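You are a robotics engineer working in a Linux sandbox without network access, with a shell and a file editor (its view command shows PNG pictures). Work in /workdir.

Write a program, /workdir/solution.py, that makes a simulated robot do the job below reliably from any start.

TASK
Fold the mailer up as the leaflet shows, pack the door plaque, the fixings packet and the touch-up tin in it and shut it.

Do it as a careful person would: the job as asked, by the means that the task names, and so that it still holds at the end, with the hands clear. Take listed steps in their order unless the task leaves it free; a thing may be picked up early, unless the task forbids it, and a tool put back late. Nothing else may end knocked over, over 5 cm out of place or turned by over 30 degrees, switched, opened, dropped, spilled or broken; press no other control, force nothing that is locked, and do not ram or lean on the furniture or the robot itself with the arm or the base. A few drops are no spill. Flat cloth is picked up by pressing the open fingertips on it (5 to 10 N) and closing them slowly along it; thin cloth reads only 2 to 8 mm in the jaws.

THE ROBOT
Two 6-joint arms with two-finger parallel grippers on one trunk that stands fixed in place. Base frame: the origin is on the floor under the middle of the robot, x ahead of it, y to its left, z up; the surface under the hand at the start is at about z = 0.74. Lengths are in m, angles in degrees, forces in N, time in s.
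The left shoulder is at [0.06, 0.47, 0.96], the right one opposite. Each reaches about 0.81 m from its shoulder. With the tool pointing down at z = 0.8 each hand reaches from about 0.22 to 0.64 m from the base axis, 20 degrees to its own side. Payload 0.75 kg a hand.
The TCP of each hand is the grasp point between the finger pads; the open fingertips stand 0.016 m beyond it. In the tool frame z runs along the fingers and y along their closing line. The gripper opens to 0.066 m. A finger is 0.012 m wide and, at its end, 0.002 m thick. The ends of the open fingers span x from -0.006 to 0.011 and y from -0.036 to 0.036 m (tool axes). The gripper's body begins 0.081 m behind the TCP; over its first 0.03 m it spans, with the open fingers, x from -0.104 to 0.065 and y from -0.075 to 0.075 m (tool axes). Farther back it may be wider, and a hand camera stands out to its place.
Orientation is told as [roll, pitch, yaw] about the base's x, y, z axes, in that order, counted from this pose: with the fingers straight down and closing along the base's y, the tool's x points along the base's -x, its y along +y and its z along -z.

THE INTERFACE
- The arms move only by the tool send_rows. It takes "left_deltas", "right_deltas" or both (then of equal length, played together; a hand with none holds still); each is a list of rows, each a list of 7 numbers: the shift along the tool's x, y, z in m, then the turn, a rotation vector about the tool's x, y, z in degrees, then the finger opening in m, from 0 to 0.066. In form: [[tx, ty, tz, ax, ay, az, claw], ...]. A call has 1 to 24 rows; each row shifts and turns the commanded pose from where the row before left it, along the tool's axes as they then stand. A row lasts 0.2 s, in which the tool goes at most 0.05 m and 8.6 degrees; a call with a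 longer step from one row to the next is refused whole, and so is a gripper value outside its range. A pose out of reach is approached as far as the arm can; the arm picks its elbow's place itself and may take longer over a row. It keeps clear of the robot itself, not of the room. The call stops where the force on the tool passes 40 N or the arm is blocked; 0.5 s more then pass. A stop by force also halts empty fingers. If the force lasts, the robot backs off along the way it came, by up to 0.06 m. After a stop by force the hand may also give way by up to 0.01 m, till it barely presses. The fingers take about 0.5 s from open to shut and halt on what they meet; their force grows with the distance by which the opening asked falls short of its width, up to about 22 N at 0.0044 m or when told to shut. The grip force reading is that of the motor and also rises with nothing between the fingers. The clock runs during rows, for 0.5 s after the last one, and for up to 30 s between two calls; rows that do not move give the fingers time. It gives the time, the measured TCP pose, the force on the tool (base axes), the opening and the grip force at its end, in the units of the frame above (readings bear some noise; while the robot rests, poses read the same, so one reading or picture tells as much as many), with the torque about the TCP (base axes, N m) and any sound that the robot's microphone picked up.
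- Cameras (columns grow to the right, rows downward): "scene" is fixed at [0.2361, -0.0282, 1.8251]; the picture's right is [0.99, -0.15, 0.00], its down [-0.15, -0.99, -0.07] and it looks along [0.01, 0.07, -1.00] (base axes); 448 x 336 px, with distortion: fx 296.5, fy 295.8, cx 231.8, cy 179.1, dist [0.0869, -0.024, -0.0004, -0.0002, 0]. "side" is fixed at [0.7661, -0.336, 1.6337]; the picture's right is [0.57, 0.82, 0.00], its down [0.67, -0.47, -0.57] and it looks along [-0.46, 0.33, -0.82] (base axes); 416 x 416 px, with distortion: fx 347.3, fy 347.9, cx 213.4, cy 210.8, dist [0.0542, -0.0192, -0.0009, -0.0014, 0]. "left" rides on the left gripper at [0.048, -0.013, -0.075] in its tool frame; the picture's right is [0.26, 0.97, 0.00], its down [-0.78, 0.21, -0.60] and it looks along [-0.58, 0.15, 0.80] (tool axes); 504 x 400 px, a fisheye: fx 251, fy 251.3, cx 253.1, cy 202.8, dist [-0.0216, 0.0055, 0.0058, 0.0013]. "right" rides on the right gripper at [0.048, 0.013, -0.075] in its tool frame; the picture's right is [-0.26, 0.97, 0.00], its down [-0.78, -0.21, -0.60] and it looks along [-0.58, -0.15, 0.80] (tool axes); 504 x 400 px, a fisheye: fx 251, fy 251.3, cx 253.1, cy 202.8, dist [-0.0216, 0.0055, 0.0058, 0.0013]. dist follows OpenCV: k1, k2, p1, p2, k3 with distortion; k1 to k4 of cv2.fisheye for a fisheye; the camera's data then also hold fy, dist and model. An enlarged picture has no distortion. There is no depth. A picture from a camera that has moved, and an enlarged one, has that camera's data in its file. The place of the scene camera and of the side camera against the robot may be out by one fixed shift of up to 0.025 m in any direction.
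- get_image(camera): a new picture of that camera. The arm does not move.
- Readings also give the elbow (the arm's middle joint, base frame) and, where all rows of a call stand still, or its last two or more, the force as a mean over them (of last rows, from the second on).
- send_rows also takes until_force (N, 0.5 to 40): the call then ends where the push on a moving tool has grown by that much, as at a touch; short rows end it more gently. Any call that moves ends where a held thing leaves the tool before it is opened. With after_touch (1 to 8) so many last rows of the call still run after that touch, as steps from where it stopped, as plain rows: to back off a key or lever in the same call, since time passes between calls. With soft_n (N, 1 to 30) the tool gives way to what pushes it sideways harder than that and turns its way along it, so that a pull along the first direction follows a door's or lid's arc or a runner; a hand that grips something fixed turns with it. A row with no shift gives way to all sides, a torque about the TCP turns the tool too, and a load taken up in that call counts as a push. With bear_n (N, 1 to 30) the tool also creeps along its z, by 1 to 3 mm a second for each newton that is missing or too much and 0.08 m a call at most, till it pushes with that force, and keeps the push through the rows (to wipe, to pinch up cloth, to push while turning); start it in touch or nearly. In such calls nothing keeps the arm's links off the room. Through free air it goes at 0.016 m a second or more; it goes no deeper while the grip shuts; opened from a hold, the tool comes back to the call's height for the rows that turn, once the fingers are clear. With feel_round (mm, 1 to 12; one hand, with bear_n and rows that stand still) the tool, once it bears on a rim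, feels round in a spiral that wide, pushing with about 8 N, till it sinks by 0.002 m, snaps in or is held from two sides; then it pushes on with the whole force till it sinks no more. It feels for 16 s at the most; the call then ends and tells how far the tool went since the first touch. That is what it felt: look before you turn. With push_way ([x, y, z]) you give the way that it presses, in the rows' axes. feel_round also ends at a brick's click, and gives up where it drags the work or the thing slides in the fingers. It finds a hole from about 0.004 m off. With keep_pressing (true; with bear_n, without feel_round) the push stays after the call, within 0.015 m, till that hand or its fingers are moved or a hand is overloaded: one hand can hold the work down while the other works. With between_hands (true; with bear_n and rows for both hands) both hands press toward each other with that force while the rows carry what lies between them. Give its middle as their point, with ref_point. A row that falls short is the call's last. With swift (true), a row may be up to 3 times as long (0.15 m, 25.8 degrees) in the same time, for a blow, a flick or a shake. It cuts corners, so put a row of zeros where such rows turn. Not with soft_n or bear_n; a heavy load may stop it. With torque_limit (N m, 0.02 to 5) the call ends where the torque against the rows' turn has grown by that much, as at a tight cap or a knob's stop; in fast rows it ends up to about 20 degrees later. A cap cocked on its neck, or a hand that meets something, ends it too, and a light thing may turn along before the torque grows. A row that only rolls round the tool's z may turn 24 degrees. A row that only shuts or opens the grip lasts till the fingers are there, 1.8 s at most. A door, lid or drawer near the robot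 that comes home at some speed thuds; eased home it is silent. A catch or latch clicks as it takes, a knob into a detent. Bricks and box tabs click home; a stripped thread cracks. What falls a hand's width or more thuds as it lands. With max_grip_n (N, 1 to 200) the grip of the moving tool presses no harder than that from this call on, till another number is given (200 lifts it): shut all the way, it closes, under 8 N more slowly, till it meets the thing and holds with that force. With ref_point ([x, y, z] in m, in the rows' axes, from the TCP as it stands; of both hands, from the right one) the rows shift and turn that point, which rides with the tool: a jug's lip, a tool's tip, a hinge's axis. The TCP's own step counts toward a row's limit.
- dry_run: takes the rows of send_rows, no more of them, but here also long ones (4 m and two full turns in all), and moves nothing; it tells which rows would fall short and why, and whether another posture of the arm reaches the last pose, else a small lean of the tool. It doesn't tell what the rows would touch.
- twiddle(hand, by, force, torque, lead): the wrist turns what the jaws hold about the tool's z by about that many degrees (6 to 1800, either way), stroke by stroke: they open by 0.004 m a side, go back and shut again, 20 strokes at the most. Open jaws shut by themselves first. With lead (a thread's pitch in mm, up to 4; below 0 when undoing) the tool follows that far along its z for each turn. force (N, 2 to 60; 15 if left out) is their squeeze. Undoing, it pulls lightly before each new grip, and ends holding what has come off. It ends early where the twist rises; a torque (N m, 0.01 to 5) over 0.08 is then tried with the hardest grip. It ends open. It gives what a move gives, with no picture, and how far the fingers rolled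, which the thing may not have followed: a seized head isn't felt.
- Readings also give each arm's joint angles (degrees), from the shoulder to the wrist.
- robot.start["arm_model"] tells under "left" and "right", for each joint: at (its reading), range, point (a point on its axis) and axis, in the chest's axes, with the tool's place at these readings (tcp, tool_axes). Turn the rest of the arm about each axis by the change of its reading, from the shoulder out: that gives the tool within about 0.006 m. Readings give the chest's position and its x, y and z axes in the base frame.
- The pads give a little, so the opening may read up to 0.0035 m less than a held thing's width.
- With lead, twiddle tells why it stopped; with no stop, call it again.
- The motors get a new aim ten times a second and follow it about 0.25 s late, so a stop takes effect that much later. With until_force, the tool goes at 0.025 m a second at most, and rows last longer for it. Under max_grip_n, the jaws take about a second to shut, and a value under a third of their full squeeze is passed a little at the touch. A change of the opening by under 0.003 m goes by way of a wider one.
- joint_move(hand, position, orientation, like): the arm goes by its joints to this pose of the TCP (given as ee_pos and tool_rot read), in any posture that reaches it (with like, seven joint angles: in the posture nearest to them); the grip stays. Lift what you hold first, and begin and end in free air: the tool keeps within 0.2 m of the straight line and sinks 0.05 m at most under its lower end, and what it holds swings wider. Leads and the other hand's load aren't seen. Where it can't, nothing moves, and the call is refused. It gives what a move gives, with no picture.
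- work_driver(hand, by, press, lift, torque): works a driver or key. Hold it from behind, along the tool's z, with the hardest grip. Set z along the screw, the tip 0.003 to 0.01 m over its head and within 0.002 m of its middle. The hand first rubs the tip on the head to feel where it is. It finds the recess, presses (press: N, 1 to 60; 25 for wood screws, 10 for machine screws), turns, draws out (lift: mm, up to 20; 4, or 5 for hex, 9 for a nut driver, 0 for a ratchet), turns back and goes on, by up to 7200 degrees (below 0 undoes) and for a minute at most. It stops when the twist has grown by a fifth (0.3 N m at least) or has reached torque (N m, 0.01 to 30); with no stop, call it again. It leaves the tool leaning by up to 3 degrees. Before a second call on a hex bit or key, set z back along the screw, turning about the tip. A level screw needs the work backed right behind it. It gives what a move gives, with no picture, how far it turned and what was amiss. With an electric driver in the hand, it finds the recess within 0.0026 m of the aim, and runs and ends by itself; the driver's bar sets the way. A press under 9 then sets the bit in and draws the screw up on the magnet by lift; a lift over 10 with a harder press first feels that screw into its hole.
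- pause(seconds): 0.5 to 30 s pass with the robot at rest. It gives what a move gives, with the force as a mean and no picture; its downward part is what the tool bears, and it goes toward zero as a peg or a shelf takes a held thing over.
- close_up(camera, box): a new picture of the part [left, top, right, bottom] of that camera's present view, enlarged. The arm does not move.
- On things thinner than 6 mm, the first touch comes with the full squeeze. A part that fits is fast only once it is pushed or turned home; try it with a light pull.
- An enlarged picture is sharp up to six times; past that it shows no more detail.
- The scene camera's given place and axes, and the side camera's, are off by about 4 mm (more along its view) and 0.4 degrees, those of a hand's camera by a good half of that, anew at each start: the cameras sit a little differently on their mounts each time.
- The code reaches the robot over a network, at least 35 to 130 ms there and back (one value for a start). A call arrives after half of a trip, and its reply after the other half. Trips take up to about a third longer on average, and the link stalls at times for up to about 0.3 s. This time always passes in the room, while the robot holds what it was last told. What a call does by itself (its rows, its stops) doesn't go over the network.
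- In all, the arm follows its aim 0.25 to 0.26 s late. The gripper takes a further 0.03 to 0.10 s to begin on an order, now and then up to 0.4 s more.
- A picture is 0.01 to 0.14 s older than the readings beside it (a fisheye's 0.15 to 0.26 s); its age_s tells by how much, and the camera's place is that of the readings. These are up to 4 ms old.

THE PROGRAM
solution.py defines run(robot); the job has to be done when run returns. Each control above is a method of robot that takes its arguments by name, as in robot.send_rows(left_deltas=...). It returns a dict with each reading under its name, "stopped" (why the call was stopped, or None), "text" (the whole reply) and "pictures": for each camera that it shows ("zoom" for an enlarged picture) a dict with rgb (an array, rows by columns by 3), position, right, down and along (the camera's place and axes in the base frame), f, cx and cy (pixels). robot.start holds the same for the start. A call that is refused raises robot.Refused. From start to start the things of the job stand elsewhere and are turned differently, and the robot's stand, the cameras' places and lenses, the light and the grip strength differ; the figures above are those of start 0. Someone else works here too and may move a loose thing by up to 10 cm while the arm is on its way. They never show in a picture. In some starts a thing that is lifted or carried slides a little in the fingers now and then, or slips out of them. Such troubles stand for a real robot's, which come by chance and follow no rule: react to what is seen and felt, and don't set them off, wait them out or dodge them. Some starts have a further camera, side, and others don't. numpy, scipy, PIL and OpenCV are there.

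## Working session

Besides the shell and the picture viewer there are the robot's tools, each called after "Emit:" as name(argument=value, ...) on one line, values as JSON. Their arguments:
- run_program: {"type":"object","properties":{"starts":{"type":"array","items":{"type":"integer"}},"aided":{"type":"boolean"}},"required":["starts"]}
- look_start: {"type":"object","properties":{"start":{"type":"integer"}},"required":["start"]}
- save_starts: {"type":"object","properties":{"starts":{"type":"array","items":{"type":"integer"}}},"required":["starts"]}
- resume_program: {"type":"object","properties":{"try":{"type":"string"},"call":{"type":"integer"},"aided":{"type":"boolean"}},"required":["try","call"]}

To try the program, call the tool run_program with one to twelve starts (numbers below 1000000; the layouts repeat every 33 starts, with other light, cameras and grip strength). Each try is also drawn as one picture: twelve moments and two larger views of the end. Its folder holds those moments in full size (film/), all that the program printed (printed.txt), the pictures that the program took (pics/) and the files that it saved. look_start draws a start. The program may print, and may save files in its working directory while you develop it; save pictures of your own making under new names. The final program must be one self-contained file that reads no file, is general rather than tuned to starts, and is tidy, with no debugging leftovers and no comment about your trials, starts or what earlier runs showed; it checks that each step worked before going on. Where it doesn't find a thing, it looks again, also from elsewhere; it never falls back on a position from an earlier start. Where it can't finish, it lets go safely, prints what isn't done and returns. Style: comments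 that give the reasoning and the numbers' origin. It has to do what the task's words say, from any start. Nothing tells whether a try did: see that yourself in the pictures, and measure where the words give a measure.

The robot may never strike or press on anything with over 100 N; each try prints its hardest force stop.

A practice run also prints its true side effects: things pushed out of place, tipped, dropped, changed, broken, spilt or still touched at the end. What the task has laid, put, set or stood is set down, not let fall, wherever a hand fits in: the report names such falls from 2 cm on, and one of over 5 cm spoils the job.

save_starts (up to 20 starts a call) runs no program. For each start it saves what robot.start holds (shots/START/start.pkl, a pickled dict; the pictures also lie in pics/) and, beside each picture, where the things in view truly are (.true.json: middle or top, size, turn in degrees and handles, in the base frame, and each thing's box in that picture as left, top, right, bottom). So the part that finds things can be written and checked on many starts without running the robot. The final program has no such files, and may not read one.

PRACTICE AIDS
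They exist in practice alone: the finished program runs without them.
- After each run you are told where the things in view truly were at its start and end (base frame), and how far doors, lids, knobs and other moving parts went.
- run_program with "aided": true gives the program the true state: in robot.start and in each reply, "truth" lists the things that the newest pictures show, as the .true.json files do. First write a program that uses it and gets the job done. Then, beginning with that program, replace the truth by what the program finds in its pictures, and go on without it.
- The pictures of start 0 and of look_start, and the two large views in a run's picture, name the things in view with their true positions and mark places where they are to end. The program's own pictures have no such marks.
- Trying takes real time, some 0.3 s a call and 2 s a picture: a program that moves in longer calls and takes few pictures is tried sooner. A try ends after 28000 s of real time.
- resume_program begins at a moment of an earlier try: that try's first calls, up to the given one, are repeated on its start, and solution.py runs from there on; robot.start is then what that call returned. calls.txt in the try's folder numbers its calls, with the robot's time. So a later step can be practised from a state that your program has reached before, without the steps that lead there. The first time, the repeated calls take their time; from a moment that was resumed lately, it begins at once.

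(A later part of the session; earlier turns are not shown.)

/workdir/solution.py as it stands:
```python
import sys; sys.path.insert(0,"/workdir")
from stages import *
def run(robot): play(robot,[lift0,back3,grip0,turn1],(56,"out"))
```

```bash
cd /workdir; ls; wc -l *.py tools/*; cat stages.py
```

```text
__pycache__
cache
chk.py
core.py
dev.py
dry.py
har.py
lib0.py
pics
runs
shots
solution.py
stages.py
start0
tools
view
vis.py
vis2.py
  135 chk.py
  268 core.py
   86 dev.py
   34 dry.py
   83 har.py
   81 lib0.py
    3 solution.py
  156 stages.py
  110 vis.py
   58 vis2.py
   19 tools/calfit.py
   44 tools/errmodel.py
   25 tools/errmodel2.py
   46 tools/fingerfit.py
   17 tools/geo.py
   11 tools/mont.py
   21 tools/rect.py
    5 tools/sol.sh
   10 tools/stiff.py
   10 tools/stiff2.py
   15 tools/summ.py
   13 tools/top.py
 1250 total
from har import *
u=unit([.348,.937,0]); E=np.array([112,205.9,0])
def place(s): goto(s,Box(.30,-.025,np.radians(-110)))
def P(s,th,d,l=15,N=0,up=0,z=None,t=-1):
    Q=RX(th); p=Q@(E+u*d-[0,54,-t])+[0,54,1.5]
    if z is not None: p[2]=z
    return s.box.pose(p,tilt(l,69.6),-u,.04,-1,-N*Q@u+up*Q[:,2])
def H1(s,h,F=0): return s.box.pose((54,38,h),tilt(30,215),[-.6,.8,0],F=(0,0,-F))
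def hold1(s):
    B=s.B
    B.move(left=[H1(s,60),H1(s,30)],right=[P(s,0,8,5,z=60),P(s,0,8,5,z=30)],free=True); see(s)
    B.move(left=[H1(s,12)],right=[P(s,0,8,5,z=12)],free=True); B.settle('left','right'); B.move(left=[H1(s,6),H1(s,6,14),None],step=.003); st(s,'held',force=True); s.h=H1(s,6,14); fix(s)
K=('back','lid','wingR','earBR','front')
def back1(s):
    B=s.B; p=lambda tag:st(s,tag,K,f=(None,-1)); N,l=12,5
    B.move(right=[P(s,0,5,l,z=4),P(s,0,4,l,z=0),P(s,0,4,l,z=0,up=-3),None,P(s,0,-1,l,z=0,N=N,up=-2),None,P(s,0,-1,l,z=0,N=N,up=-6),None],step=.004); p('dig')
    B.move(right=[P(s,t,-1,l+t/2,N=N,up=1+t/20) for t in(0,3,6,9,12,15,18,21,24,27)]+[None]*5); p('up')
    B.move(right=[P(s,t,-1,l+t/2,N=N*t/27) for t in(22,17,12,8)]+[P(s,7,8,10)]); p('let go')
def back2(s):
    B=s.B; p=lambda tag:st(s,tag,K,f=(None,-1))
    B.move(right=[P(s,0,10,35,z=8),P(s,0,6,35,z=1),P(s,0,6,35,z=1,up=-3),None,P(s,0,-7,35,z=1,up=-2,N=2),None],step=.006); p('under')
    A=lambda t,most=0:P(s,t,-7,38,t=-3,up=torque(t,most,.4)/.145)
    B.move(right=[A(t) for t in range(4,31,4)]); p(30)
    B.move(right=[A(t) for t in range(34,71,4)]+[None]*10); p(70)
    B.move(right=[A(t,70) for t in range(66,33,-4)]+[P(s,33,25,38,t=-8)]); p('rest')
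    B.move(left=[H1(s,6),H1(s,60),s.box.pose((-110,0,90),tilt(15,180),[-1,0,0])],right=[P(s,40,50,30),s.box.pose((170,100,150),tilt(15,0),[-1,0,0]),s.box.pose((110,0,90),tilt(15,0),[-1,0,0])]); fix(s)
def out(s): goto(s,Box(.43,-.03,np.radians(-118)))
def H2(s,h,F=0): return s.box.pose((42,-34,h),*ori(38,272,50),F=(0,0,-F))
def FK(s,th,X=76,r=58,t=-1.5,load=0,m=45,g=None,off=None,k=.48,alpha=None):
    al,o,G=[np.interp(th,[15,28,40,50,65,85,100,120,140],v) for v in([26,28,30,31,31,30,29,28,26],[25,20,10,3,-5,-14,-20,-26,-33],[.036]*5+[.042,.046,.044,.033])]
    return notch(s.box,th,X,r,alpha or al,o if off is None else off,G if g is None else g,t,m,.3*(th>60),k,load=load)
def H3(s,h,F=0): return s.box.pose((-25,-88,h),*ori(33,285,90),F=(0,0,-F))
def lift0(s):
    B=s.B; p=lambda tag:st(s,tag,K,f=(None,1)); r0=angs(s)['back']; A=lambda *a,**k:FK(s,*a,**k); ex(s)
    B.move(left=[H3(s,60),H3(s,30)],right=[A(r0,150,85,40),A(r0,125,80,-6)],free=True); see(s)
    B.move(left=[H3(s,14)],right=[A(r0,112,76,-9)],free=True); B.settle('left','right'); B.move(left=[H3(s,7),H3(s,7,14),None],step=.003); fix(s); p('held')
    B.move(right=[A(r0,76,57,-9),None],step=.008); p('in'); ex(s,'back','earBR','wingR')
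    def L(ph,t=-1.5):
        q=A(ph+28+ph/10,t=t,g=.036); a=np.radians(ph); return (q[0]+s.box.R@[0,.108*(np.cos(a)-1),.108*np.sin(a)],*q[1:3])
    B.move(right=[L(0,-4)]+[L(a) for a in range(5,41,5)]); p(40); ex(s,*s.skip,nose=85,front=85,back=36)
    B.move(right=[L(a) for a in range(45,86,5)]+[None]*8); p(85); shot(s,(0,-40,80),90); ex(s,*s.skip,nose=50,front=50,back=30)
    B.move(right=[L(a) for a in range(80,49,-5)]); p(50); ex(s,*s.skip,'front','floor')
    B.move(left=[H3(s,7),H3(s,30),s.box.pose((-25,-140,90),*ori(33,285,90))],step=.015); p('off'); ex(s,*s.skip[:3],nose=0,front=44)
    B.move(right=[L(a) for a in range(45,-1,-5)]+[L(0,-8)]); see(s); p('down'); fix(s)
def back3(s):
    B=s.B; p=lambda tag:st(s,tag,K,f=(None,1)); r0=angs(s)['back']; A=lambda *a,**k:FK(s,*a,**k)
    B.move(left=[H2(s,100),H2(s,60),H2(s,30)],right=[A(r0,t=-9)],free=True); ex(s,*s.skip,front=33)
    B.move(left=[H2(s,14)],free=True); B.move(left=[H2(s,7),H2(s,7,14),None],step=.003); see(s); fix(s); p('held'); ex(s,'back','earBR','wingR',back=70,lid=0)
    B.move(right=[A(t,t=np.interp(t,[r0,50],[-9,-1.5]),load=1) for t in np.linspace(r0,70,10)[1:]]); p(70); ex(s,'back','earBR','wingR',back=122,lid=-5)
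    B.move(right=[A(t,load=1) for t in np.linspace(75,122,9)]); p(122); ex(s,'back','earBR','wingR',back=140,lid=-20)
    B.move(right=[A(t,load=1.1) for t in(127,132,137,141,144,146)]+[None]*12); p(146); shot(s,(0,-20,60),80); ex(s,'back','earBR','wingR',back=76,lid=0)
    B.move(right=[A(t,m=140,load=1) for t in np.linspace(135,80,10)]+[A(78,t=-16,g=.04),A(78,160,105,t=-16,g=.04)])
    B.move(left=[H2(s,7),H2(s,40),s.box.pose((-20,-110,90),*ori(33,272,88))]); see(s); p('rest'); fix(s)
def grip0(s):
    B=s.B; h,X='left',-50; mv=lambda W,**k:B.move(**{h:W},**k); A=lambda *a,**k:G(s,*a,X=X,h=h,**k); th=angs(s)['front']; p=lambda tag:st(s,tag,KF,f=(0,0),force=True); ex(s)
    def O(th,r,g,t=1.5,back=0):
        q=FR(s,th,r,34,GMU,g=.003,X=X,t=t-3); return (q[0]+q[1]@[0,(g-.003)/2,-back],q[1],g)
    mv([O(th,36,.032,7,.06),O(th,36,.032,7,.04)],free=True); ex(s,'front'); p('before')
    mv([O(th,36,.032,6),None],step=.012); p('round')
    mv([O(th,36,.018),O(th+6,35,.012),O(50,34,.008),O(55,33,.004),A(56,0,lead=0),None,None]); p('pinched'); print(B.arm[h].opening)
    mv([A(t,d) for t,d in((63,4),(70,6),(78,8),(86,12),(86,16))]+[None]); ex(s,'front',front=86); see(s); p('upright'); s.hold=(h,X); fix(s)
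def carry(s,to):
    h,X=s.hold; b=s.box; W=[G(s,84,3,X=X,h=h)]; n=int(max(np.linalg.norm(to.o-b.o)/.01,abs(to.yaw-b.yaw)/.05))+1
    for t in np.arange(1,n+1)/n: s.box=Box(*(b.o+(to.o-b.o)*t)[:2],b.yaw+(to.yaw-b.yaw)*t); W.append(G(s,84,2,X=X,h=h))
    s.B.move(**{h:W+[G(s,86,16,X=X,h=h),None]}); see(s); st(s,'carried'); fix(s)
def turn1(s): carry(s,Box(.42,-.03,np.radians(-94)))
GMU=-5
def FR(s,th,r,l,mu=15,g=.066,N=0,up=0,z=None,t=-1.5,X=-25,h='left'):
    Q=rot([np.radians(l),0,0])@rot([0,SG[h]*np.radians(mu),0]); p=arc((X,-54),(0,-1),th,r,t)
    if z is not None: p[2]=z
    a=np.radians(th); return s.box.pose(p,Q@[0,0,-1],Q@[0,-SG[h],0],g,SG[h],np.array([0,N*np.cos(a)+up*np.sin(a),up*np.cos(a)-N*np.sin(a)]))
KF=('front','back','lid','earFL','earFR','outerL')
def tilt1(s):
    B=s.B; p=lambda tag:st(s,tag,KF,f=(-1,1)); A=lambda *a,**k:FK(s,*a,alpha=45,**k)
    ex(s,'back','lid','earBR','wingR',back=86)
    B.move(right=[A(86,72,52,g=g,off=o) for g,o in((.036,-8),(.028,-4),(.02,-2),(.012,-2),(.004,-2))]+[(*A(86,72,52,g=.003,off=-2)[:2],0),None,None]); p('pinched'); print(B.arm['right'].opening)
    B.move(left=[FR(s,0,80,22,z=100),FR(s,0,75,20,z=40)],right=[None,(*A(64,72,52,g=.003,off=0)[:2],0)]); see(s); p('tilted')
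    ex(s,'back','lid','earBR','wingR','front')
    B.move(left=[FR(s,0,72,18,z=8),FR(s,0,47,25,z=6),None],step=.012); p('under')
    B.move(right=[A(73,72,52,g=.003,off=-2),A(73,72,52,t=-12,g=.024,off=-2),None,A(73,140,95,t=-12,g=.024,off=-2)],step=.015); see(s); p('let go')
def H4(s,h,F=0): return s.box.pose((5+.3*max(h-25,0),-12,h),*ori(40,-5,0),F=(0,0,-F))
def front2(s):
    B=s.B; p=lambda tag:st(s,tag,KF,f=(-1,0),force=True); ex(s,'front',back=75)
    B.move(right=[s.box.pose((175,60,120),*ori(45,10,60)),s.box.pose((110,-20,120),*ori(40,-5,0)),H4(s,70),H4(s,28)],free=True); see(s); p('above')
    B.move(right=[H4(s,7),H4(s,7,12),None],step=.006); p('held'); ex(s,'front',back=83,front=55)
    def C(t,r,l,g=.066,load=1): f=load*torque(t,0,.48)/.065; return FR(s,t,r,l,g=g,up=f,N=.3*f,t=-4*(t<50)-1.5)
    B.move(left=[C(t,48,l) for t,l in((15,26),(22,27),(30,28),(38,28),(46,28),(52,28),(58,27))]+[C(60,r,26) for r in(42,36,30)]); p('raised')
    B.move(left=[C(60,30,27,g) for g in(.056,.046,.036,.026,.016,.006)]+[(*C(60,30,27,.003)[:2],0),None,None]); p('pinched'); print(B.arm['left'].opening)
    B.move(right=[H4(s,7),H4(s,70),s.box.pose((150,-20,110),*ori(40,-5,0))]); p('off'); ex(s,'front',front=90)
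    B.move(left=[G(s,t,d) for t,d in((63,2),(70,3),(78,6),(86,10),(86,16))]+[None]); see(s); p('upright')
def G(s,th,down=8,X=-25,h='left',lead=4,g=None,r=33,mu=None,lift=0):
    mu=np.interp(th,[56,86],[GMU,17]) if mu is None else mu
    p=FR(s,th,r,90-th-lead,mu,g=g or .003,X=X,h=h,t=-(g or .003)*500); d=s.box.R@[0,108-np.sqrt(108**2-lift**2),lift]/1000
    return (p[0]+d,p[1],g or 0,np.array([0,0,-down]))
def EAR(s,h,sy,th,e1,r,e3,g,F=(0,0)):
    """inner finger's tip in the wall's frame (e1 from the ear's hinge)"""
    sx=SG[h]; a=np.radians(th); E1=np.array([sx,0,0.]); E2=np.array([0,sy*np.cos(a),np.sin(a)]); E3=np.array([0,-sy*np.sin(a),np.cos(a)])
    al,o=np.radians([29,-5] if sy>0 else [40,-9]); ax=(E1*np.cos(al)+E2*np.sin(al))*np.cos(o)-E3*np.sin(o); f=sx*sy
    return s.box.pose(np.array([sx*89.9,sy*54,1.5])+e1*E1+r*E2+e3*E3,-ax,f*E3,g,f,F[0]*E1+F[1]*E3)
def ear(s,h,sy,th,end=156):
    B=s.B; n='ear'+'FB'[sy>0]+h[0].upper(); w=('front','back')[sy>0]; fs=[None,None]; fs[h=='right']=SG[h]*sy
    p=lambda tag:st(s,tag,(n,w,'lid','wing'+n[-1]),f=(0,fs[1]) if h=='right' else (fs[0],0)); rho,r=39,30; mv=lambda W,**k:B.move(**{h:W},**k)
    def C(ph,load=1,g=None):
        a=np.radians(ph); f=load*torque(ph,0,.16)/.039*np.interp(ph,[100,130],[1,0]); rho=np.interp(ph,[100,140],[39,28]); e1=rho*np.cos(a)+1.5*np.sin(a); e3=rho*np.sin(a)-1.5*np.cos(a)
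        return EAR(s,h,sy,th,e1,r,e3,g or np.interp(ph,[70,120],[.05,(e3+2)/1000]),F=(-f*np.sin(a),f*np.cos(a)))
    ex(s); mv([EAR(s,h,sy,th,95,70,-10,.04),EAR(s,h,sy,th,70,45,-26,.04)],free=True); mv([EAR(s,h,sy,th,rho+3,r,-24,.04)],free=True); p('behind'); ex(s,n)
    for b in(0,60): mv([C(a) for a in range(b+10,b+61,10)]); p(b+60)
    mv([C(a) for a in(130,140,150,end)]+[None]*2); p('shut'); print(B.arm[h].opening)
    B.take(B.robot.pause(seconds=2)); p('held')
    mv([C(a,0) for a in(150,135,120,105,90)]+[EAR(s,h,sy,th,35,r+15,rho,.05),EAR(s,h,sy,th,80,75,20,.05)]); ex(s,**{n:90}); see(s); p('rest')
def earFR(s): fix(s); ear(s,'right',-1,85)
def earBR(s): fix(s); ear(s,'right',1,84)
def earFL(s): fix(s); ear(s,'left',-1,85)
def earBL(s): fix(s); ear(s,'left',1,84)
def PARK(s,h): return s.box.pose((SG[h]*175,-40,110),*ori(40,90-SG[h]*95,0),.04)
def ungrip(s,h,X):
    B=s.B; ex(s,'front'); mv=lambda W,**k:B.move(**{h:W},**k); A=lambda *a,**k:G(s,*a,X=X,h=h,**k)
    mv([A(80,6),A(70,0,lead=2),A(55,0,lead=0),A(55,0,lead=0,g=.03),None,A(55,0,lead=0,g=.03,r=85),PARK(s,h)]); ex(s,front=52); see(s); fix(s); st(s,'let go')
def grip(s,h,X):
    B=s.B; mv=lambda W,**k:B.move(**{h:W},**k); A=lambda *a,**k:G(s,*a,X=X,h=h,**k); th=56
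    mv([A(th,0,lead=0,g=.046,r=110),A(th,0,lead=0,g=.046,r=80)],free=True); ex(s,'front'); mv([A(th,0,lead=0,g=.046),None,A(th,0,lead=0),None,None,None],step=.015); st(s,'pinched')
    mv([A(t,d) for t,d in((63,2),(70,3),(78,6),(86,10),(86,16))]+[None]); ex(s,front=86); see(s); st(s,'upright',force=True); fix(s); s.hold=(h,X)
def swap1(s): fix(s); s.B.move(right=[PARK(s,'right')]); ungrip(s,'left',-14); grip(s,'right',58)
def chain(o,t,i,c):
    """point on the outside of the inner wall, c from its hinge; direction along it; force that holds the chain so"""
    a=np.radians(np.cumsum([o,t,i])); D=np.stack([np.cos(a),np.sin(a)],1); H=np.array([93.3,1.5]); I=H+65*D[0]+6.9*D[1]; p=I+c*D[2]+1.5*np.array([D[2,1],-D[2,0]])
    arm=lambda v:[-v[1]/1000,v[0]/1000]
    F=np.linalg.lstsq([arm(p-H),arm(p-I)],[torque(o,0,.29),torque(i,0,.27)],rcond=.15)[0]
    return p,D[2],F
def SW(s,h,tip,lean,g,F=(0,0),Y=-28,fwd=0):
    """leading (inner) finger"""
    sx=SG[h]; Q=rot([0,sx*np.radians(lean),0])@rot([np.radians(fwd),0,0])
    return s.box.pose((sx*tip[0],Y,tip[1]),Q@[0,0,-1],Q@[-1,0,0],g,sx,(sx*F[0],0,F[1]))
def side1(s,h):
    B=s.B; n=h[0].upper(); o,X=s.hold; keys=('outer'+n,'top'+n,'inner'+n,'earF'+n,'earB'+n,'back','front'); fs=(SG[h],0) if h=='left' else (0,SG[h]); p=lambda tag:st(s,tag,keys,f=fs)
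    A=lambda *a,**k:G(s,*a,X=X,h=o,**k); skip=('front','outer'+n,'top'+n,'inner'+n); ex(s,*skip)
    B.move(**{o:[A(84,3),A(76,0,lift=15),A(66,0,lift=45),None],h:[SW(s,h,(230,110),40,0),SW(s,h,(245,50),44,0),SW(s,h,(243,8),46,0),None]},free=True); see(s); p('lifted'); shot(s,(SG[h]*120,0,30),80)
    B.move(**{h:[SW(s,h,(220,5),46,0),None]},step=.008); p('under')
    def C(o_,ti,lean,g=0,load=1,c=33,**k):
        Phi=o_+ti; e,d,F=chain(o_,ti/2,ti/2,65); fl=np.radians(90-(lean-26))
        if Phi<np.degrees(fl): tip=e-(65-c)*np.array([np.cos(fl),np.sin(fl)])-[1,0]
        else: tip,d,F=chain(o_,ti/2,ti/2,c)
        return SW(s,h,tip,lean,g,load*F,**k)
    B.move(**{o:[A(76,0,lift=20),A(84,4),A(88,16),None],h:[SW(s,h,(218,7),46,0),C(14,8,46),None,None]}); p('lowered')
    mv=lambda W,**k:B.move(**{h:W},**k)
    mv([C(22,10,46),C(30,14,46),C(38,18,46),C(46,24,46)]); p('70')
    mv([C(54,30,46,.01),C(62,38,46,.025),C(69,46,45,.04,Y=-26),C(75,55,42,.05,fwd=4,Y=-24)]); p('130')
    mv([C(81,65,38,.052,fwd=8,Y=-22),C(86,76,32,.052,fwd=10,Y=-20),C(90,90,28,.05,fwd=12,Y=-20),None]); p('180'); shot(s,(SG[h]*80,0,50),60); snap(s)
    def E(ti,c,lean,over=0):
        tip,d,F=chain(90,ti/2,ti/2,c); return SW(s,h,tip,lean,(95.3-tip[0])/np.cos(np.radians(lean))/1000-over,(0,min(F[1],0)),Y=-20,fwd=12)
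    mv([E(105,35,22),E(120,37,16),E(135,39,10),None]); p('225')
    mv([E(147,41,6),E(158,42,3),E(168,42,0),None]); p('258'); shot(s,(SG[h]*80,0,50),60); snap(s)
    mv([E(175,42,0),(*E(180,42,0)[:2],0),None,None,None]); p('270'); print(B.arm[h].opening)
    mv([E(180,42,0,-.0),(*E(180,42,0)[:2],.035),None,SW(s,h,(72,90),5,.035,Y=-20,fwd=12),SW(s,h,(160,110),25,.035,Y=-30,fwd=12)]); see(s); p('free'); shot(s,(SG[h]*80,0,50),60)
def sideL(s): fix(s); side1(s,'left')
def sideR(s): fix(s); side1(s,'right')
```

```bash
cd /workdir; cat core.py dev.py har.py tools/sol.sh
```

```text
import numpy as np
import cv2
from scipy.optimize import least_squares
from scipy.spatial.transform import Rotation

HANDS = ("left", "right")
TABLE = 0.74
R_DOWN = np.diag([-1.0, 1.0, -1.0])
TIP = np.array([0.003, 0.0, 0.0163])
MAX_OPEN = 0.066
JOINTS = [0, 1, 3, 4, 5, 6]
LAG = np.radians([[-0.15, -1.85, -0.3, -0.1, -0.3, -0.3], [0.15, 0.25, 0.65, 0.3, 0.1, 0.1]])


STIFFNESS = np.array([140, 170, 250, 70, 100, 30.0])


def rot(v):
    return cv2.Rodrigues(np.asarray(v, float))[0]


def rotvec(R):
    return Rotation.from_matrix(R).as_rotvec()


def unit(v):
    v = np.asarray(v, float)
    return v / np.linalg.norm(v)


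def frame(z, y):
    z = unit(z)
    y = unit(np.asarray(y, float) - z * np.dot(y, z))
    return np.stack([np.cross(y, z), y, z], 1)


def project(c, P):
    P = np.atleast_2d(P) - c["position"]
    x, y, z = P @ c["right"], P @ c["down"], P @ c["along"]
    if c.get("model") == "fisheye":
        r = np.hypot(x, y) + 1e-12
        th = np.minimum(np.arctan2(r, z), 1.5)
        k = c["dist"]
        d = th * (1 + k[0] * th**2 + k[1] * th**4 + k[2] * th**6 + k[3] * th**8)
        u, v = d * x / r, d * y / r
    else:
        z = np.maximum(z, 1e-3)
        u, v = x / z, y / z
        if c.get("model") == "radial":
            k1, k2, p1, p2, k3 = c["dist"]
            r2 = np.minimum(u * u + v * v, 1.5)
            s = 1 + k1 * r2 + k2 * r2**2 + k3 * r2**3
            u, v = (u * s + 2 * p1 * u * v + p2 * (r2 + 2 * u * u),
                    v * s + p1 * (r2 + 2 * v * v) + 2 * p2 * u * v)
    return np.stack([c["f"] * u + c["cx"], c.get("fy", c["f"]) * v + c["cy"]], 1)


def carried(c, R, t):
    """The camera after the rigid motion x -> R x + t."""
    d = dict(c, position=R @ c["position"] + t)
    for k in ("right", "down", "along"):
        d[k] = R @ c[k]
    return d


def nudged(c, x, about):
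    R = rot(x[:3])
    return carried(c, R, about - R @ about + x[3:])


class Arm:
    """th: 6 joint offsets, 3 base shift, 2 base tilt, 6 camera mount"""
    PRIOR = np.r_[[0.03, 0.02, 0.02, 0.07, 0.07, 0.05], [0.01] * 3, [0.002] * 2, [0.003] * 3, [0.0025] * 3]

    def __init__(self, name, start):
        m = start["arm_model"][name]
        self.name = name
        chest, axes = np.array(start["chest position"]), np.array(start["chest axes"]).T
        self.at = np.radians(m["at"])[JOINTS]
        self.limits = np.radians(m["range"])[JOINTS]
        self.axes = [axes @ unit(m["axis"][j]) for j in JOINTS]
        self.points = [chest + axes @ m["point"][j] for j in JOINTS]
        self.tcp = chest + axes @ m["tcp"]
        self.tool = Rotation.from_matrix(axes @ np.array(m["tool_axes"]).T).as_matrix()
        self.th = np.zeros(17)
        self.read(start)
        self.aim = self.pose_read
        self.goal_q = self.q.copy()
        self.side = np.zeros(6)
        self.push = np.zeros(3)
        self.bend = np.zeros(6)
        self.lag = LAG.copy()
        self.grip = min(self.opening, MAX_OPEN)

    def fk(self, q):
        R, t, A, O = np.eye(3), np.zeros(3), [], []
        for a, o, d in zip(self.axes, self.points, q - self.at):
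            a, o = R @ a, R @ o + t
            Q = rot(a * d)
            R, t = Q @ R, Q @ (t - o) + o
            A.append(a)
            O.append(o)
        p = R @ self.tcp + t
        return p, R @ self.tool, np.vstack([np.transpose(A), np.cross(A, p - np.array(O)).T])

    def true(self, q, th=None):
        th = self.th if th is None else th
        p, R, J = self.fk(q + th[:6])
        Q = rot([th[9], th[10], 0])
        return self.points[1] + Q @ (p - self.points[1]) + th[6:9], Q @ R, J

    def ik(self, p, R, q, model=None):
        for _ in range(40):
            p1, R1, J = (model or self.true)(q)
            e = np.r_[rotvec(R @ R1.T), p - p1]
            if np.abs(e).max() < 1e-5:
                return q
            dq = np.linalg.solve(J.T @ J + 1e-6 * np.eye(6), J.T @ e)
            q = q + dq * min(1, 0.3 / np.abs(dq).max())
        return None

    def read(self, r):
        n = self.name
        R = Rotation.from_euler("xyz", r[n + "_tool_rot"], degrees=True).as_matrix() @ R_DOWN
        self.pose_read = (np.array(r[n + "_ee_pos"]), R)
        q = np.radians(r[n + "_joint angles"])[JOINTS]
        fine = self.ik(*self.pose_read, q, self.fk)
        self.q = fine if fine is not None and np.abs(fine - q).max() < 0.01 else q
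        self.opening = r[n + "_opening"]
        self.force = np.array(r[n + "_wrist_force"])

    @property
    def pose(self):
        return self.true(self.q)[:2]

    @property
    def goal(self):
        return self.true(self.goal_q)[:2]

    def in_tool(self, c):
        p, R = self.pose_read
        return carried(c, R.T, -R.T @ p)

    def camera(self, c_tool, q=None, th=None):
        th = self.th if th is None else th
        p, R, _ = self.true(self.q if q is None else q, th)
        return carried(nudged(c_tool, th[11:], c_tool["position"]), R, p)

    def row(self, q, grip, push):
        _, R, J = self.fk(q)
        bend = J.T @ np.r_[np.cross(R @ TIP, push), push] / STIFFNESS
        self.side = np.clip(self.side + (q + bend - self.goal_q - self.bend) / np.radians(0.15), -1, 1)
        self.goal_q, self.grip, self.push, self.bend = q, grip, push, bend
        lag = self.lag[0] + (self.lag[1] - self.lag[0]) * (self.side + 1) / 2
        lag[1] *= np.hypot(*(self.aim[0] - self.points[1])[:2]) / 0.5
        p, R, _ = self.fk(q + bend + lag)
        p0, R0 = self.aim
        self.aim = (p, R)
        return [*map(float, R0.T @ (p - p0)), *map(float, np.degrees(rotvec(R0.T @ R))), float(grip)]

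    def learn(self, joints, gain):
        for j in np.flatnonzero(joints & (np.abs(self.side) > 0.99)):
            k = int(self.side[j] > 0)
            self.lag[k, j] += gain * np.clip(self.goal_q[j] - self.q[j], -0.015, 0.015)
        self.lag = np.clip(self.lag, LAG - 0.025, LAG + 0.025)
        self.lag[1] = np.maximum(self.lag[1], self.lag[0] + 0.4 * (LAG[1] - LAG[0]))

    def resync(self):
        self.aim = self.pose_read
        self.goal_q = self.q.copy()
        self.side, self.push, self.bend = np.zeros(6), np.zeros(3), np.zeros(6)


class Trouble(Exception):
    pass


class Body:
    def __init__(self, robot):
        self.robot = robot
        self.reply = robot.start
        self.arm = {h: Arm(h, robot.start) for h in HANDS}
        self.sounds = []

    def take(self, r):
        self.reply = r
        for a in self.arm.values():
            a.read(r)
        return r

    def jump(self, hand, p, R):
        a = self.arm[hand]
        q = a.ik(np.asarray(p, float), R, a.goal_q)
        p, R, _ = a.fk(q)
        rpy = Rotation.from_matrix(R @ R_DOWN).as_euler("xyz", degrees=True)
        like = np.insert(np.degrees(q), 2, 0)
        self.take(self.robot.joint_move(hand=hand, position=p.tolist(), orientation=rpy.tolist(), like=like.tolist()))
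        a.aim, a.goal_q = (p, R), q
        a.side[:] = 0

    def move(self, step=0.025, turn=6.5, **ways):
        """ways: hand -> list of (p, R, opening); the hands pass their n-th waypoints together."""
        opts = {k: ways.pop(k) for k in list(ways) if k not in HANDS}
        ways = {h: w for h, w in ways.items() if w}
        state = {h: (*self.arm[h].goal, self.arm[h].grip, self.arm[h].push, self.arm[h].goal_q) for h in ways}
        plan = {h: [] for h in ways}
        for i in range(max(map(len, ways.values()))):
            legs, n = {}, 1
            for h, w in ways.items():
                p, R, g, F, _ = state[h]
                p2, R2, g2, F2 = (*w[i], np.zeros(3))[:4] if i < len(w) and w[i] is not None else (p, R, g, F)
                legs[h] = (p2 - p, rotvec(R.T @ R2), g if g2 is None else g2, F2 - F)
                n = max(n, np.linalg.norm(legs[h][0]) / step, np.degrees(np.linalg.norm(legs[h][1])) / turn, np.linalg.norm(F2 - F) / 3)
            n = int(np.ceil(n - 1e-3))
            for h, (dp, dr, g, dF) in legs.items():
                p, R, _, F, q = state[h]
                a = self.arm[h]
                for k in range(1, n + 1):
                    q = a.ik(p + dp * k / n, R @ rot(dr * k / n), q)
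                    if q is None or np.any(q < a.limits[:, 0]) or np.any(q > a.limits[:, 1]):
                        raise Trouble(f"the {h} hand cannot reach {np.round(p + dp * k / n, 3)} {q if q is None else np.degrees(q).round()}")
                    plan[h].append((q, g, F + dF * k / n))
                state[h] = (p + dp, R @ rot(dr), g, F + dF, q)
        return self.send(plan, **opts)

    def send(self, plan, free=False, **opts):
        before = {h: self.arm[h].q for h in plan}
        rows = {h: [] for h in plan}
        for steps in zip(*plan.values()):
            new = [np.array(self.arm[h].row(*x)) for h, x in zip(plan, steps)]
            n = int(1 + max(max(np.linalg.norm(d[:3]) / 0.048, np.linalg.norm(d[3:6]) / 8.4) for d in new))
            for h, d in zip(plan, new):
                rows[h] += [[*(d[:3] @ rot(np.radians(d[3:6]) * k / n) / n).tolist(), *(d[3:6] / n).tolist(), float(d[6])] for k in range(n)]
        for k in range(0, max(map(len, rows.values())), 24):
            r = self.take(self.robot.send_rows(**{h + "_deltas": rows[h][k:k + 24] for h in rows}, **opts))
            extra = [l for l in r["text"].split("\n") if not l.startswith(("time", "left_", "right_", "chest", "stops so far")) and "joints allow" not in l]
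            stopped = r["stopped"] or "out of reach" in r["text"]
            if extra:
                print("   >>", r["time"], extra)
            if stopped:
                break
        if stopped:
            for a in self.arm.values():
                a.resync()
        elif free:
            for h in plan:
                a = self.arm[h]
                last = plan[h][-1][0] - (plan[h][-2][0] if len(plan[h]) > 1 else before[h])
                a.learn((np.abs(a.q - before[h]) > np.radians(0.3)) & (np.abs(last) > np.radians(0.1)), 0.4)
        return not stopped

    def error(self, hand):
        a = self.arm[hand]
        return a.pose[0] - a.goal[0]

    def settle(self, *hands, tol=0.0008, tries=4):
        for _ in range(tries):
            todo = [h for h in hands if np.linalg.norm(self.error(h)) > tol]
            if not todo:
                return True
            for h in todo:
                a = self.arm[h]
                e = a.goal_q - a.q
                off = np.abs(e) > np.radians([0.05, 0.05, 0.08, 0.15, 0.12, 0.3])
                a.learn(off & (e * a.side > 0), 0.9)
                a.side = np.where(off, np.sign(e), a.side)
            self.send({h: [(self.arm[h].goal_q, self.arm[h].grip, self.arm[h].push)] * 2 for h in todo})
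        return False
import sys,time,pickle,os
from core import *
from vis2 import *
from vis import fit_cam
from lib0 import truth, zoom
np.set_printoptions(precision=2,suppress=True,linewidth=200)
SHORT={'front wall':'front','back wall':'back','lid':'lid','tuck flap':'tuck'}
for s,n in(('left','L'),('right','R')):
    for a,b in(('outer wall','outer'),('wall top','top'),('inner wall','inner'),('back ear','earB'),('front ear','earF'),('lid wing','wing')): SHORT[f'{s} {a}']=b+n
def tang(r): return {SHORT[n[7:]]:t['now'] for n,t in truth(r).items() if 'now' in t}
class Box:
    def __init__(s,x,y,yaw): s.set(x,y,yaw)
    def set(s,x,y,yaw): s.o=np.array([x,y,TABLE]); s.yaw=yaw; s.R=rot([0,0,yaw])
    def p(s,*v): return s.o+s.R@np.array(v,float)/1000
    def inv(s,p): return s.R.T@(p-s.o)*1000
    def pose(s,tip,z,y,g=0,finger=0,F=(0,0,0)):
        R=s.R@frame(z,y); return (s.p(*tip)-R@(TIP+[0,finger*g/2,0]),R,g,s.R@np.array(F,float))
    def tip(s,a,finger=0):
        p,R=a.pose; return s.inv(p+R@(TIP+[0,finger*a.opening/2,0])).round(1)
def tbox(r):
    m=truth(r)['mailer']; return Box(*m['centre'][:2],np.radians(m['yaw']))
def tilt(deg,az):
    """tool axis leaning so that the hand lies toward azimuth az (box frame)"""
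    a,z=np.radians(deg),np.radians(az); return np.array([-np.sin(a)*np.cos(z),-np.sin(a)*np.sin(z),-np.cos(a)])
def calibrate(B,box):
    views={h:[] for h in HANDS}; pics={h:[] for h in HANDS}
    for (x,y,z,lean,az,yaw) in((150,40,170,0,0,0),(150,110,120,15,0,-35),(190,60,90,35,0,-85),(130,-10,130,25,-40,-60),(120,150,110,20,60,10),(130,60,80,15,0,30)):
        W={}
        for h,s in(('left',-1),('right',1)):
            zz=tilt(lean,az)*[s,1,1]; yy=np.array([-np.cos(np.radians(yaw)),s*np.sin(np.radians(yaw)),0])
            W[h]=[box.pose((s*x,y,z),zz,yy,MAX_OPEN),None]
        B.move(free=True,**W)
        for h in HANDS:
            a=B.arm[h]; ct=a.in_tool(B.robot.get_image(camera=h)['pictures'][h]); pics[h].append(ct)
            c=a.camera(ct); p=a.pose[0]; f=fit_cam(c,box.p(0,0,T),box.R,p)
            if f and f['n']>80: views[h].append((a.q.copy(),ct,f['cam'],p,sqrt_info(np.linalg.inv(f['cov'])/.5**2,np.r_[[.002]*3,[.0005]*3])))
    for h in HANDS:
        a=B.arm[h]; c=dict(pics[h][0],rgb=np.max([p['rgb'] for p in pics[h]],0)); x,H,q=fit_mount(c,a.opening)
        a.th,r=fit_arm(a,views[h],(x,sqrt_info(H/.4**2,np.r_[[.0005]*3,[.0003]*3])),box.o,box.R)
        print(h,'mount q',q,'res',r,'th',np.degrees(a.th[:6]),a.th[6:9]*1e3,np.degrees(a.th[9:14]),a.th[14:]*1e3)
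    return views
def begin(robot):
    B=Body(robot); box=tbox(robot.start)
    B.move(free=True,step=.04,**{h:[(np.array([.33,s*.25,1.0]),R_DOWN,None)] for h,s in(('left',1),('right',-1))})
    key='/workdir/cache/th_%d.pkl'%int(1e4*abs(robot.start['left_ee_pos'][0])+1e7*abs(robot.start['right_ee_pos'][1]))
    if os.path.exists(key):
        for h,th in pickle.load(open(key,'rb')).items(): B.arm[h].th=th
    else:
        calibrate(B,box); pickle.dump({h:B.arm[h].th for h in HANDS},open(key.split('/')[-1],'wb'))
    return B,box
def rep(B,box,tag='',f=(0,0)):
    r=B.reply; m=truth(r).get('mailer'); L,R=B.arm['left'],B.arm['right']
    mm='' if not m else f"M{box.inv(np.array(m['centre'])).round(0)} {m['yaw']} t{m['tilt']}"
    print(tag,r['time'],'L',box.tip(L,f[0]),(box.R.T@L.force).round(0),'R',box.tip(R,f[1]),(box.R.T@R.force).round(0),mm,' '.join(f'{k}={v:.0f}' for k,v in sorted(tang(r).items()) if abs(v)>.9))
def arc(H,u,th,r,t=0):
    """point of a flap with hinge point H, flat direction u (box frame): th degrees up, r along it, t off its mid-plane (inner side +)"""
    a=np.radians(th); u=np.array([*u,0.]); z=np.array([0,0,1.])
    return np.array([*H,1.5])+r*(u*np.cos(a)+z*np.sin(a))+t*(z*np.cos(a)-u*np.sin(a))
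SG={'left':-1,'right':1}
def mir(v,s): return np.array(v,float)*[s,1,1]
def drag(B,box,to,X=125,dz=-6):
    P=lambda b,z:{h:[b.pose((s*X,0,z),mir(tilt(15,-20),s),[-1,0,0])] for h,s in SG.items()}
    B.move(**P(box,60),free=True); B.move(**P(box,12),free=True); B.move(**P(box,dz),step=.005); rep(B,box,'press')
    n=int(max(np.linalg.norm(to.o-box.o),abs(to.yaw-box.yaw)*.125)/.008)+1
    W=[P(Box(*(box.o+(to.o-box.o)*t)[:2],box.yaw+(to.yaw-box.yaw)*t),dz) for t in np.arange(1,n+1)/n]
    B.move(**{h:[w[h][0] for w in W] for h in SG}); rep(B,to,'dragged')
    B.move(**P(to,12),step=.006); rep(B,to,'up'); B.move(**P(to,60),free=True)
    return tbox(B.reply)
LOG=[]
_take=Body.take
def take(s,r):
    _take(s,r)
    for h,a in s.arm.items():
        qc=a.ik(*a.aim,a.q,a.fk); J=a.fk(a.q)[2]
        if qc is not None: LOG.append((h,r['time'],a.q.copy(),qc,a.goal_q.copy(),a.side.copy(),J.T@np.r_[r[h+'_torque'],r[h+'_wrist_force']]))
    pickle.dump(LOG,open('log.pkl','wb'))
    return r
Body.take=take
def tipzoom(robot,a,finger,half=45,cache={}):
    h=a.name
    if h not in cache: cache[h]=Arm(h,robot.start).in_tool(robot.start['pictures'][h])
    c=nudged(cache[h],a.th[11:],cache[h]['position']); return zoom(robot,h,c,TIP+[0,finger*a.opening/2,0],half)
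def seezoom(robot,a,P,half=45,cache={}):
    h=a.name
    if h not in cache: cache[h]=Arm(h,robot.start).in_tool(robot.start['pictures'][h])
    return zoom(robot,h,a.camera(cache[h]),P,half)
"""development harness: stages with checkpoints"""
from dev import *
import glob
Body.take=_take=sys.modules['dev']._take
class Counted:
    def __init__(s,robot,n=0): s.__dict__.update(r=robot,n=n,start=robot.start,Refused=robot.Refused)
    def __getattr__(s,k):
        f=getattr(s.r,k)
        def g(**a):
            s.n+=1; return f(**a)
        return g
class S: pass
def save(s,name):
    B=s.B; rb=B.robot; rp=B.reply; B.robot=None; B.reply={k:v for k,v in rp.items() if k!='pictures'}
    pickle.dump((s,rb.n,rb.start),open(f'ck_{name}.pkl','wb')); B.robot=rb; B.reply=rp; print(f'== {name} call {rb.n}')
def play(robot,stages,resume=None):
    if resume:
        s,n,st=pickle.load(open(glob.glob('/workdir/runs/%03d_*/ck_%s.pkl'%resume)[0],'rb')); s.B.robot=Counted(robot,n); s.B.robot.start=st
        d=max(np.abs(np.array(robot.start[h+'_ee_pos'])-s.B.reply[h+'_ee_pos']).max() for h in HANDS)
        if d>.001: print('RESUME MISMATCH',d)
    else:
        s=S(); s.B,s.box=begin(Counted(robot))
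    for f in stages:
        f(s); save(s,f.__name__)
def see(s,*cams):
    T={}
    for c in cams or('scene','side'):
        if c in s.B.robot.start['pictures']: r=s.B.robot.get_image(camera=c); T.update({t['name']:t for t in r['truth']})
    s.B.reply=dict(s.B.reply,truth=list(T.values())); LAST.update(tang(s.B.reply))
def shot(s,P=(0,0,30),half=60,cam='side'):
    r=zoom(s.B.robot,cam,s.B.robot.start['pictures'][cam],s.box.p(*P),half); return r
def ints(v): return str(np.round(v).astype(int).tolist()).replace(' ','')
def st(s,tag,keys=None,f=(0,0),force=False):
    B,box=s.B,s.box; r=B.reply; m=truth(r).get('mailer'); t=tang(r); o=f'{tag} {r["time"]:.0f}s'
    for h,k in zip(HANDS,f):
        if k is not None: o+=f' {h[0].upper()}'+ints(box.tip(B.arm[h],k))+('F'+ints(box.R.T@B.arm[h].force) if force else '')
    if m: o+=' M'+str(box.inv(np.array(m['centre'])).round().astype(int).tolist()).replace(' ','')+f"{m['yaw']-np.degrees(box.yaw):+.0f} t{m['tilt']}"
    print(o,' '.join(f'{k}={v:g}' for k,v in sorted(t.items()) if (k in keys if keys else abs(v)>.9)))
def drag(s,to,X=110,Y=40,F=5.5,lean=15,az=0):
    B,box=s.B,s.box
    P=lambda b,z,f=0,v=(0,0):{h:[b.pose((g*X,np.clip(Y-g*X*np.tan((box.yaw+to.yaw+np.pi)/2),-38,40),z),mir(tilt(lean,az),g),[-1,0,0],F=(0,0,-f))] for h,g in SG.items()}
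    B.move(**P(box,60),free=True); B.move(**P(box,12),free=True)
    B.move(**{h:P(box,3)[h]+P(box,3,F)[h] for h in SG},step=.005)
    n=int(max(np.linalg.norm(to.o-box.o),abs(to.yaw-box.yaw)*X/1000)/.006)+1
    W=[P(Box(*(box.o+(to.o-box.o)*t)[:2],box.yaw+(to.yaw-box.yaw)*t),3,F) for t in np.arange(1,n+1)/n]
    B.move(**{h:[w[h][0] for w in W]+[None] for h in SG}); s.box=to; st(s,'dragged',force=True)
    B.move(**{h:P(to,3)[h]+P(to,12)[h]+P(to,60)[h] for h in SG},step=.015)
    s.box=tbox(B.reply)
LOC=pickle.load(open('/workdir/cache/loc.pkl','rb')); LAST={}
def tbox(r):
    T=truth(r); LAST.update(tang(r)); F=fold(LAST); A,W=[],[]
    if 'mailer' in T: A.append([0,0]); W.append(T['mailer']['centre'][:2])
    now=tang(r)
    for n,t in T.items():
        if 'now' not in t: continue
        k=SHORT[n[7:]]; j=k; ok=True
        while PANELS[j]['parent']: ok&=j in now; j=PANELS[j]['parent']
        if ok:
            for p,w in zip(LOC[k],(t['centre'],t['pivot'])): A.append((F[k][:3,:3]@p+F[k][:3,3])[:2]); W.append(w[:2])
    A=np.array(A)/1000; W=np.array(W); a,w=A-A.mean(0),W-W.mean(0)
    yaw=np.arctan2(np.sum(a[:,0]*w[:,1]-a[:,1]*w[:,0]),np.sum(a*w)) if len(A)>3 else np.radians(T['mailer']['yaw'])
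    return Box(*(W.mean(0)-rot([0,0,yaw])[:2,:2]@A.mean(0)),yaw)
def fix(s): s.box=tbox(s.B.reply); return s.box
def torque(th,most,k):
    """hinge moment at th degrees for a hinge that has been bent to `most` before"""
    most=max(most,th,5); return max(0,k*np.radians(th-.58*(most-5)))
def RX(d): return rot([np.radians(d),0,0])
def notch(box,th,X,r,alpha,off,g,t=-1.5,most=0,T=0,k=1.0,load=1):
    """lower finger under the back wall's right corner"""
    Q=RX(th); a,o=np.radians([alpha,off]); ax=Q@np.array([np.cos(a)*np.cos(o),np.sin(a)*np.cos(o),np.sin(o)])
    f=load*torque(th,most,k)/(r/1000)
    return box.pose(Q@[X,r,t]+[0,54,1.5],-ax,-Q[:,2],g,1,Q@[0,-T*f,f])
def ori(lean,az,roll):
    z=tilt(lean,az); a=np.radians(az); y0=np.array([np.sin(a),-np.cos(a),0]); return z,rot(z*np.radians(roll))@y0
def goto(s,to,tol=.008):
    for i in range(3):
        if np.linalg.norm(to.o-s.box.o)<tol and abs(to.yaw-s.box.yaw)<.045: break
        drag(s,Box(*(to.o+.07*(to.o-s.box.o))[:2],to.yaw+.2*(to.yaw-s.box.yaw)),Y=40 if max(to.o[0],s.box.o[0])<.34 else 0)
    print('at',s.box.o.round(3).tolist(),round(np.degrees(s.box.yaw),1))
def ex(s,*skip,**ang):
    s.ang=dict(getattr(s,'ang',{}),**ang); s.skip=skip
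def snap(s): pass
def angs(s): return dict(LAST,**tang(s.B.reply))
#!/bin/bash
# usage: sol.sh "a,b,c" [run ck]
R=""; [ -n "$2" ] && R=",($2,\"$3\")"
printf 'import sys; sys.path.insert(0,"/workdir")\nfrom stages import *\ndef run(robot): play(robot,[%s]%s)\n' "$1" "$R" > /workdir/solution.py
cd /workdir && python3 -c "import solution"
```

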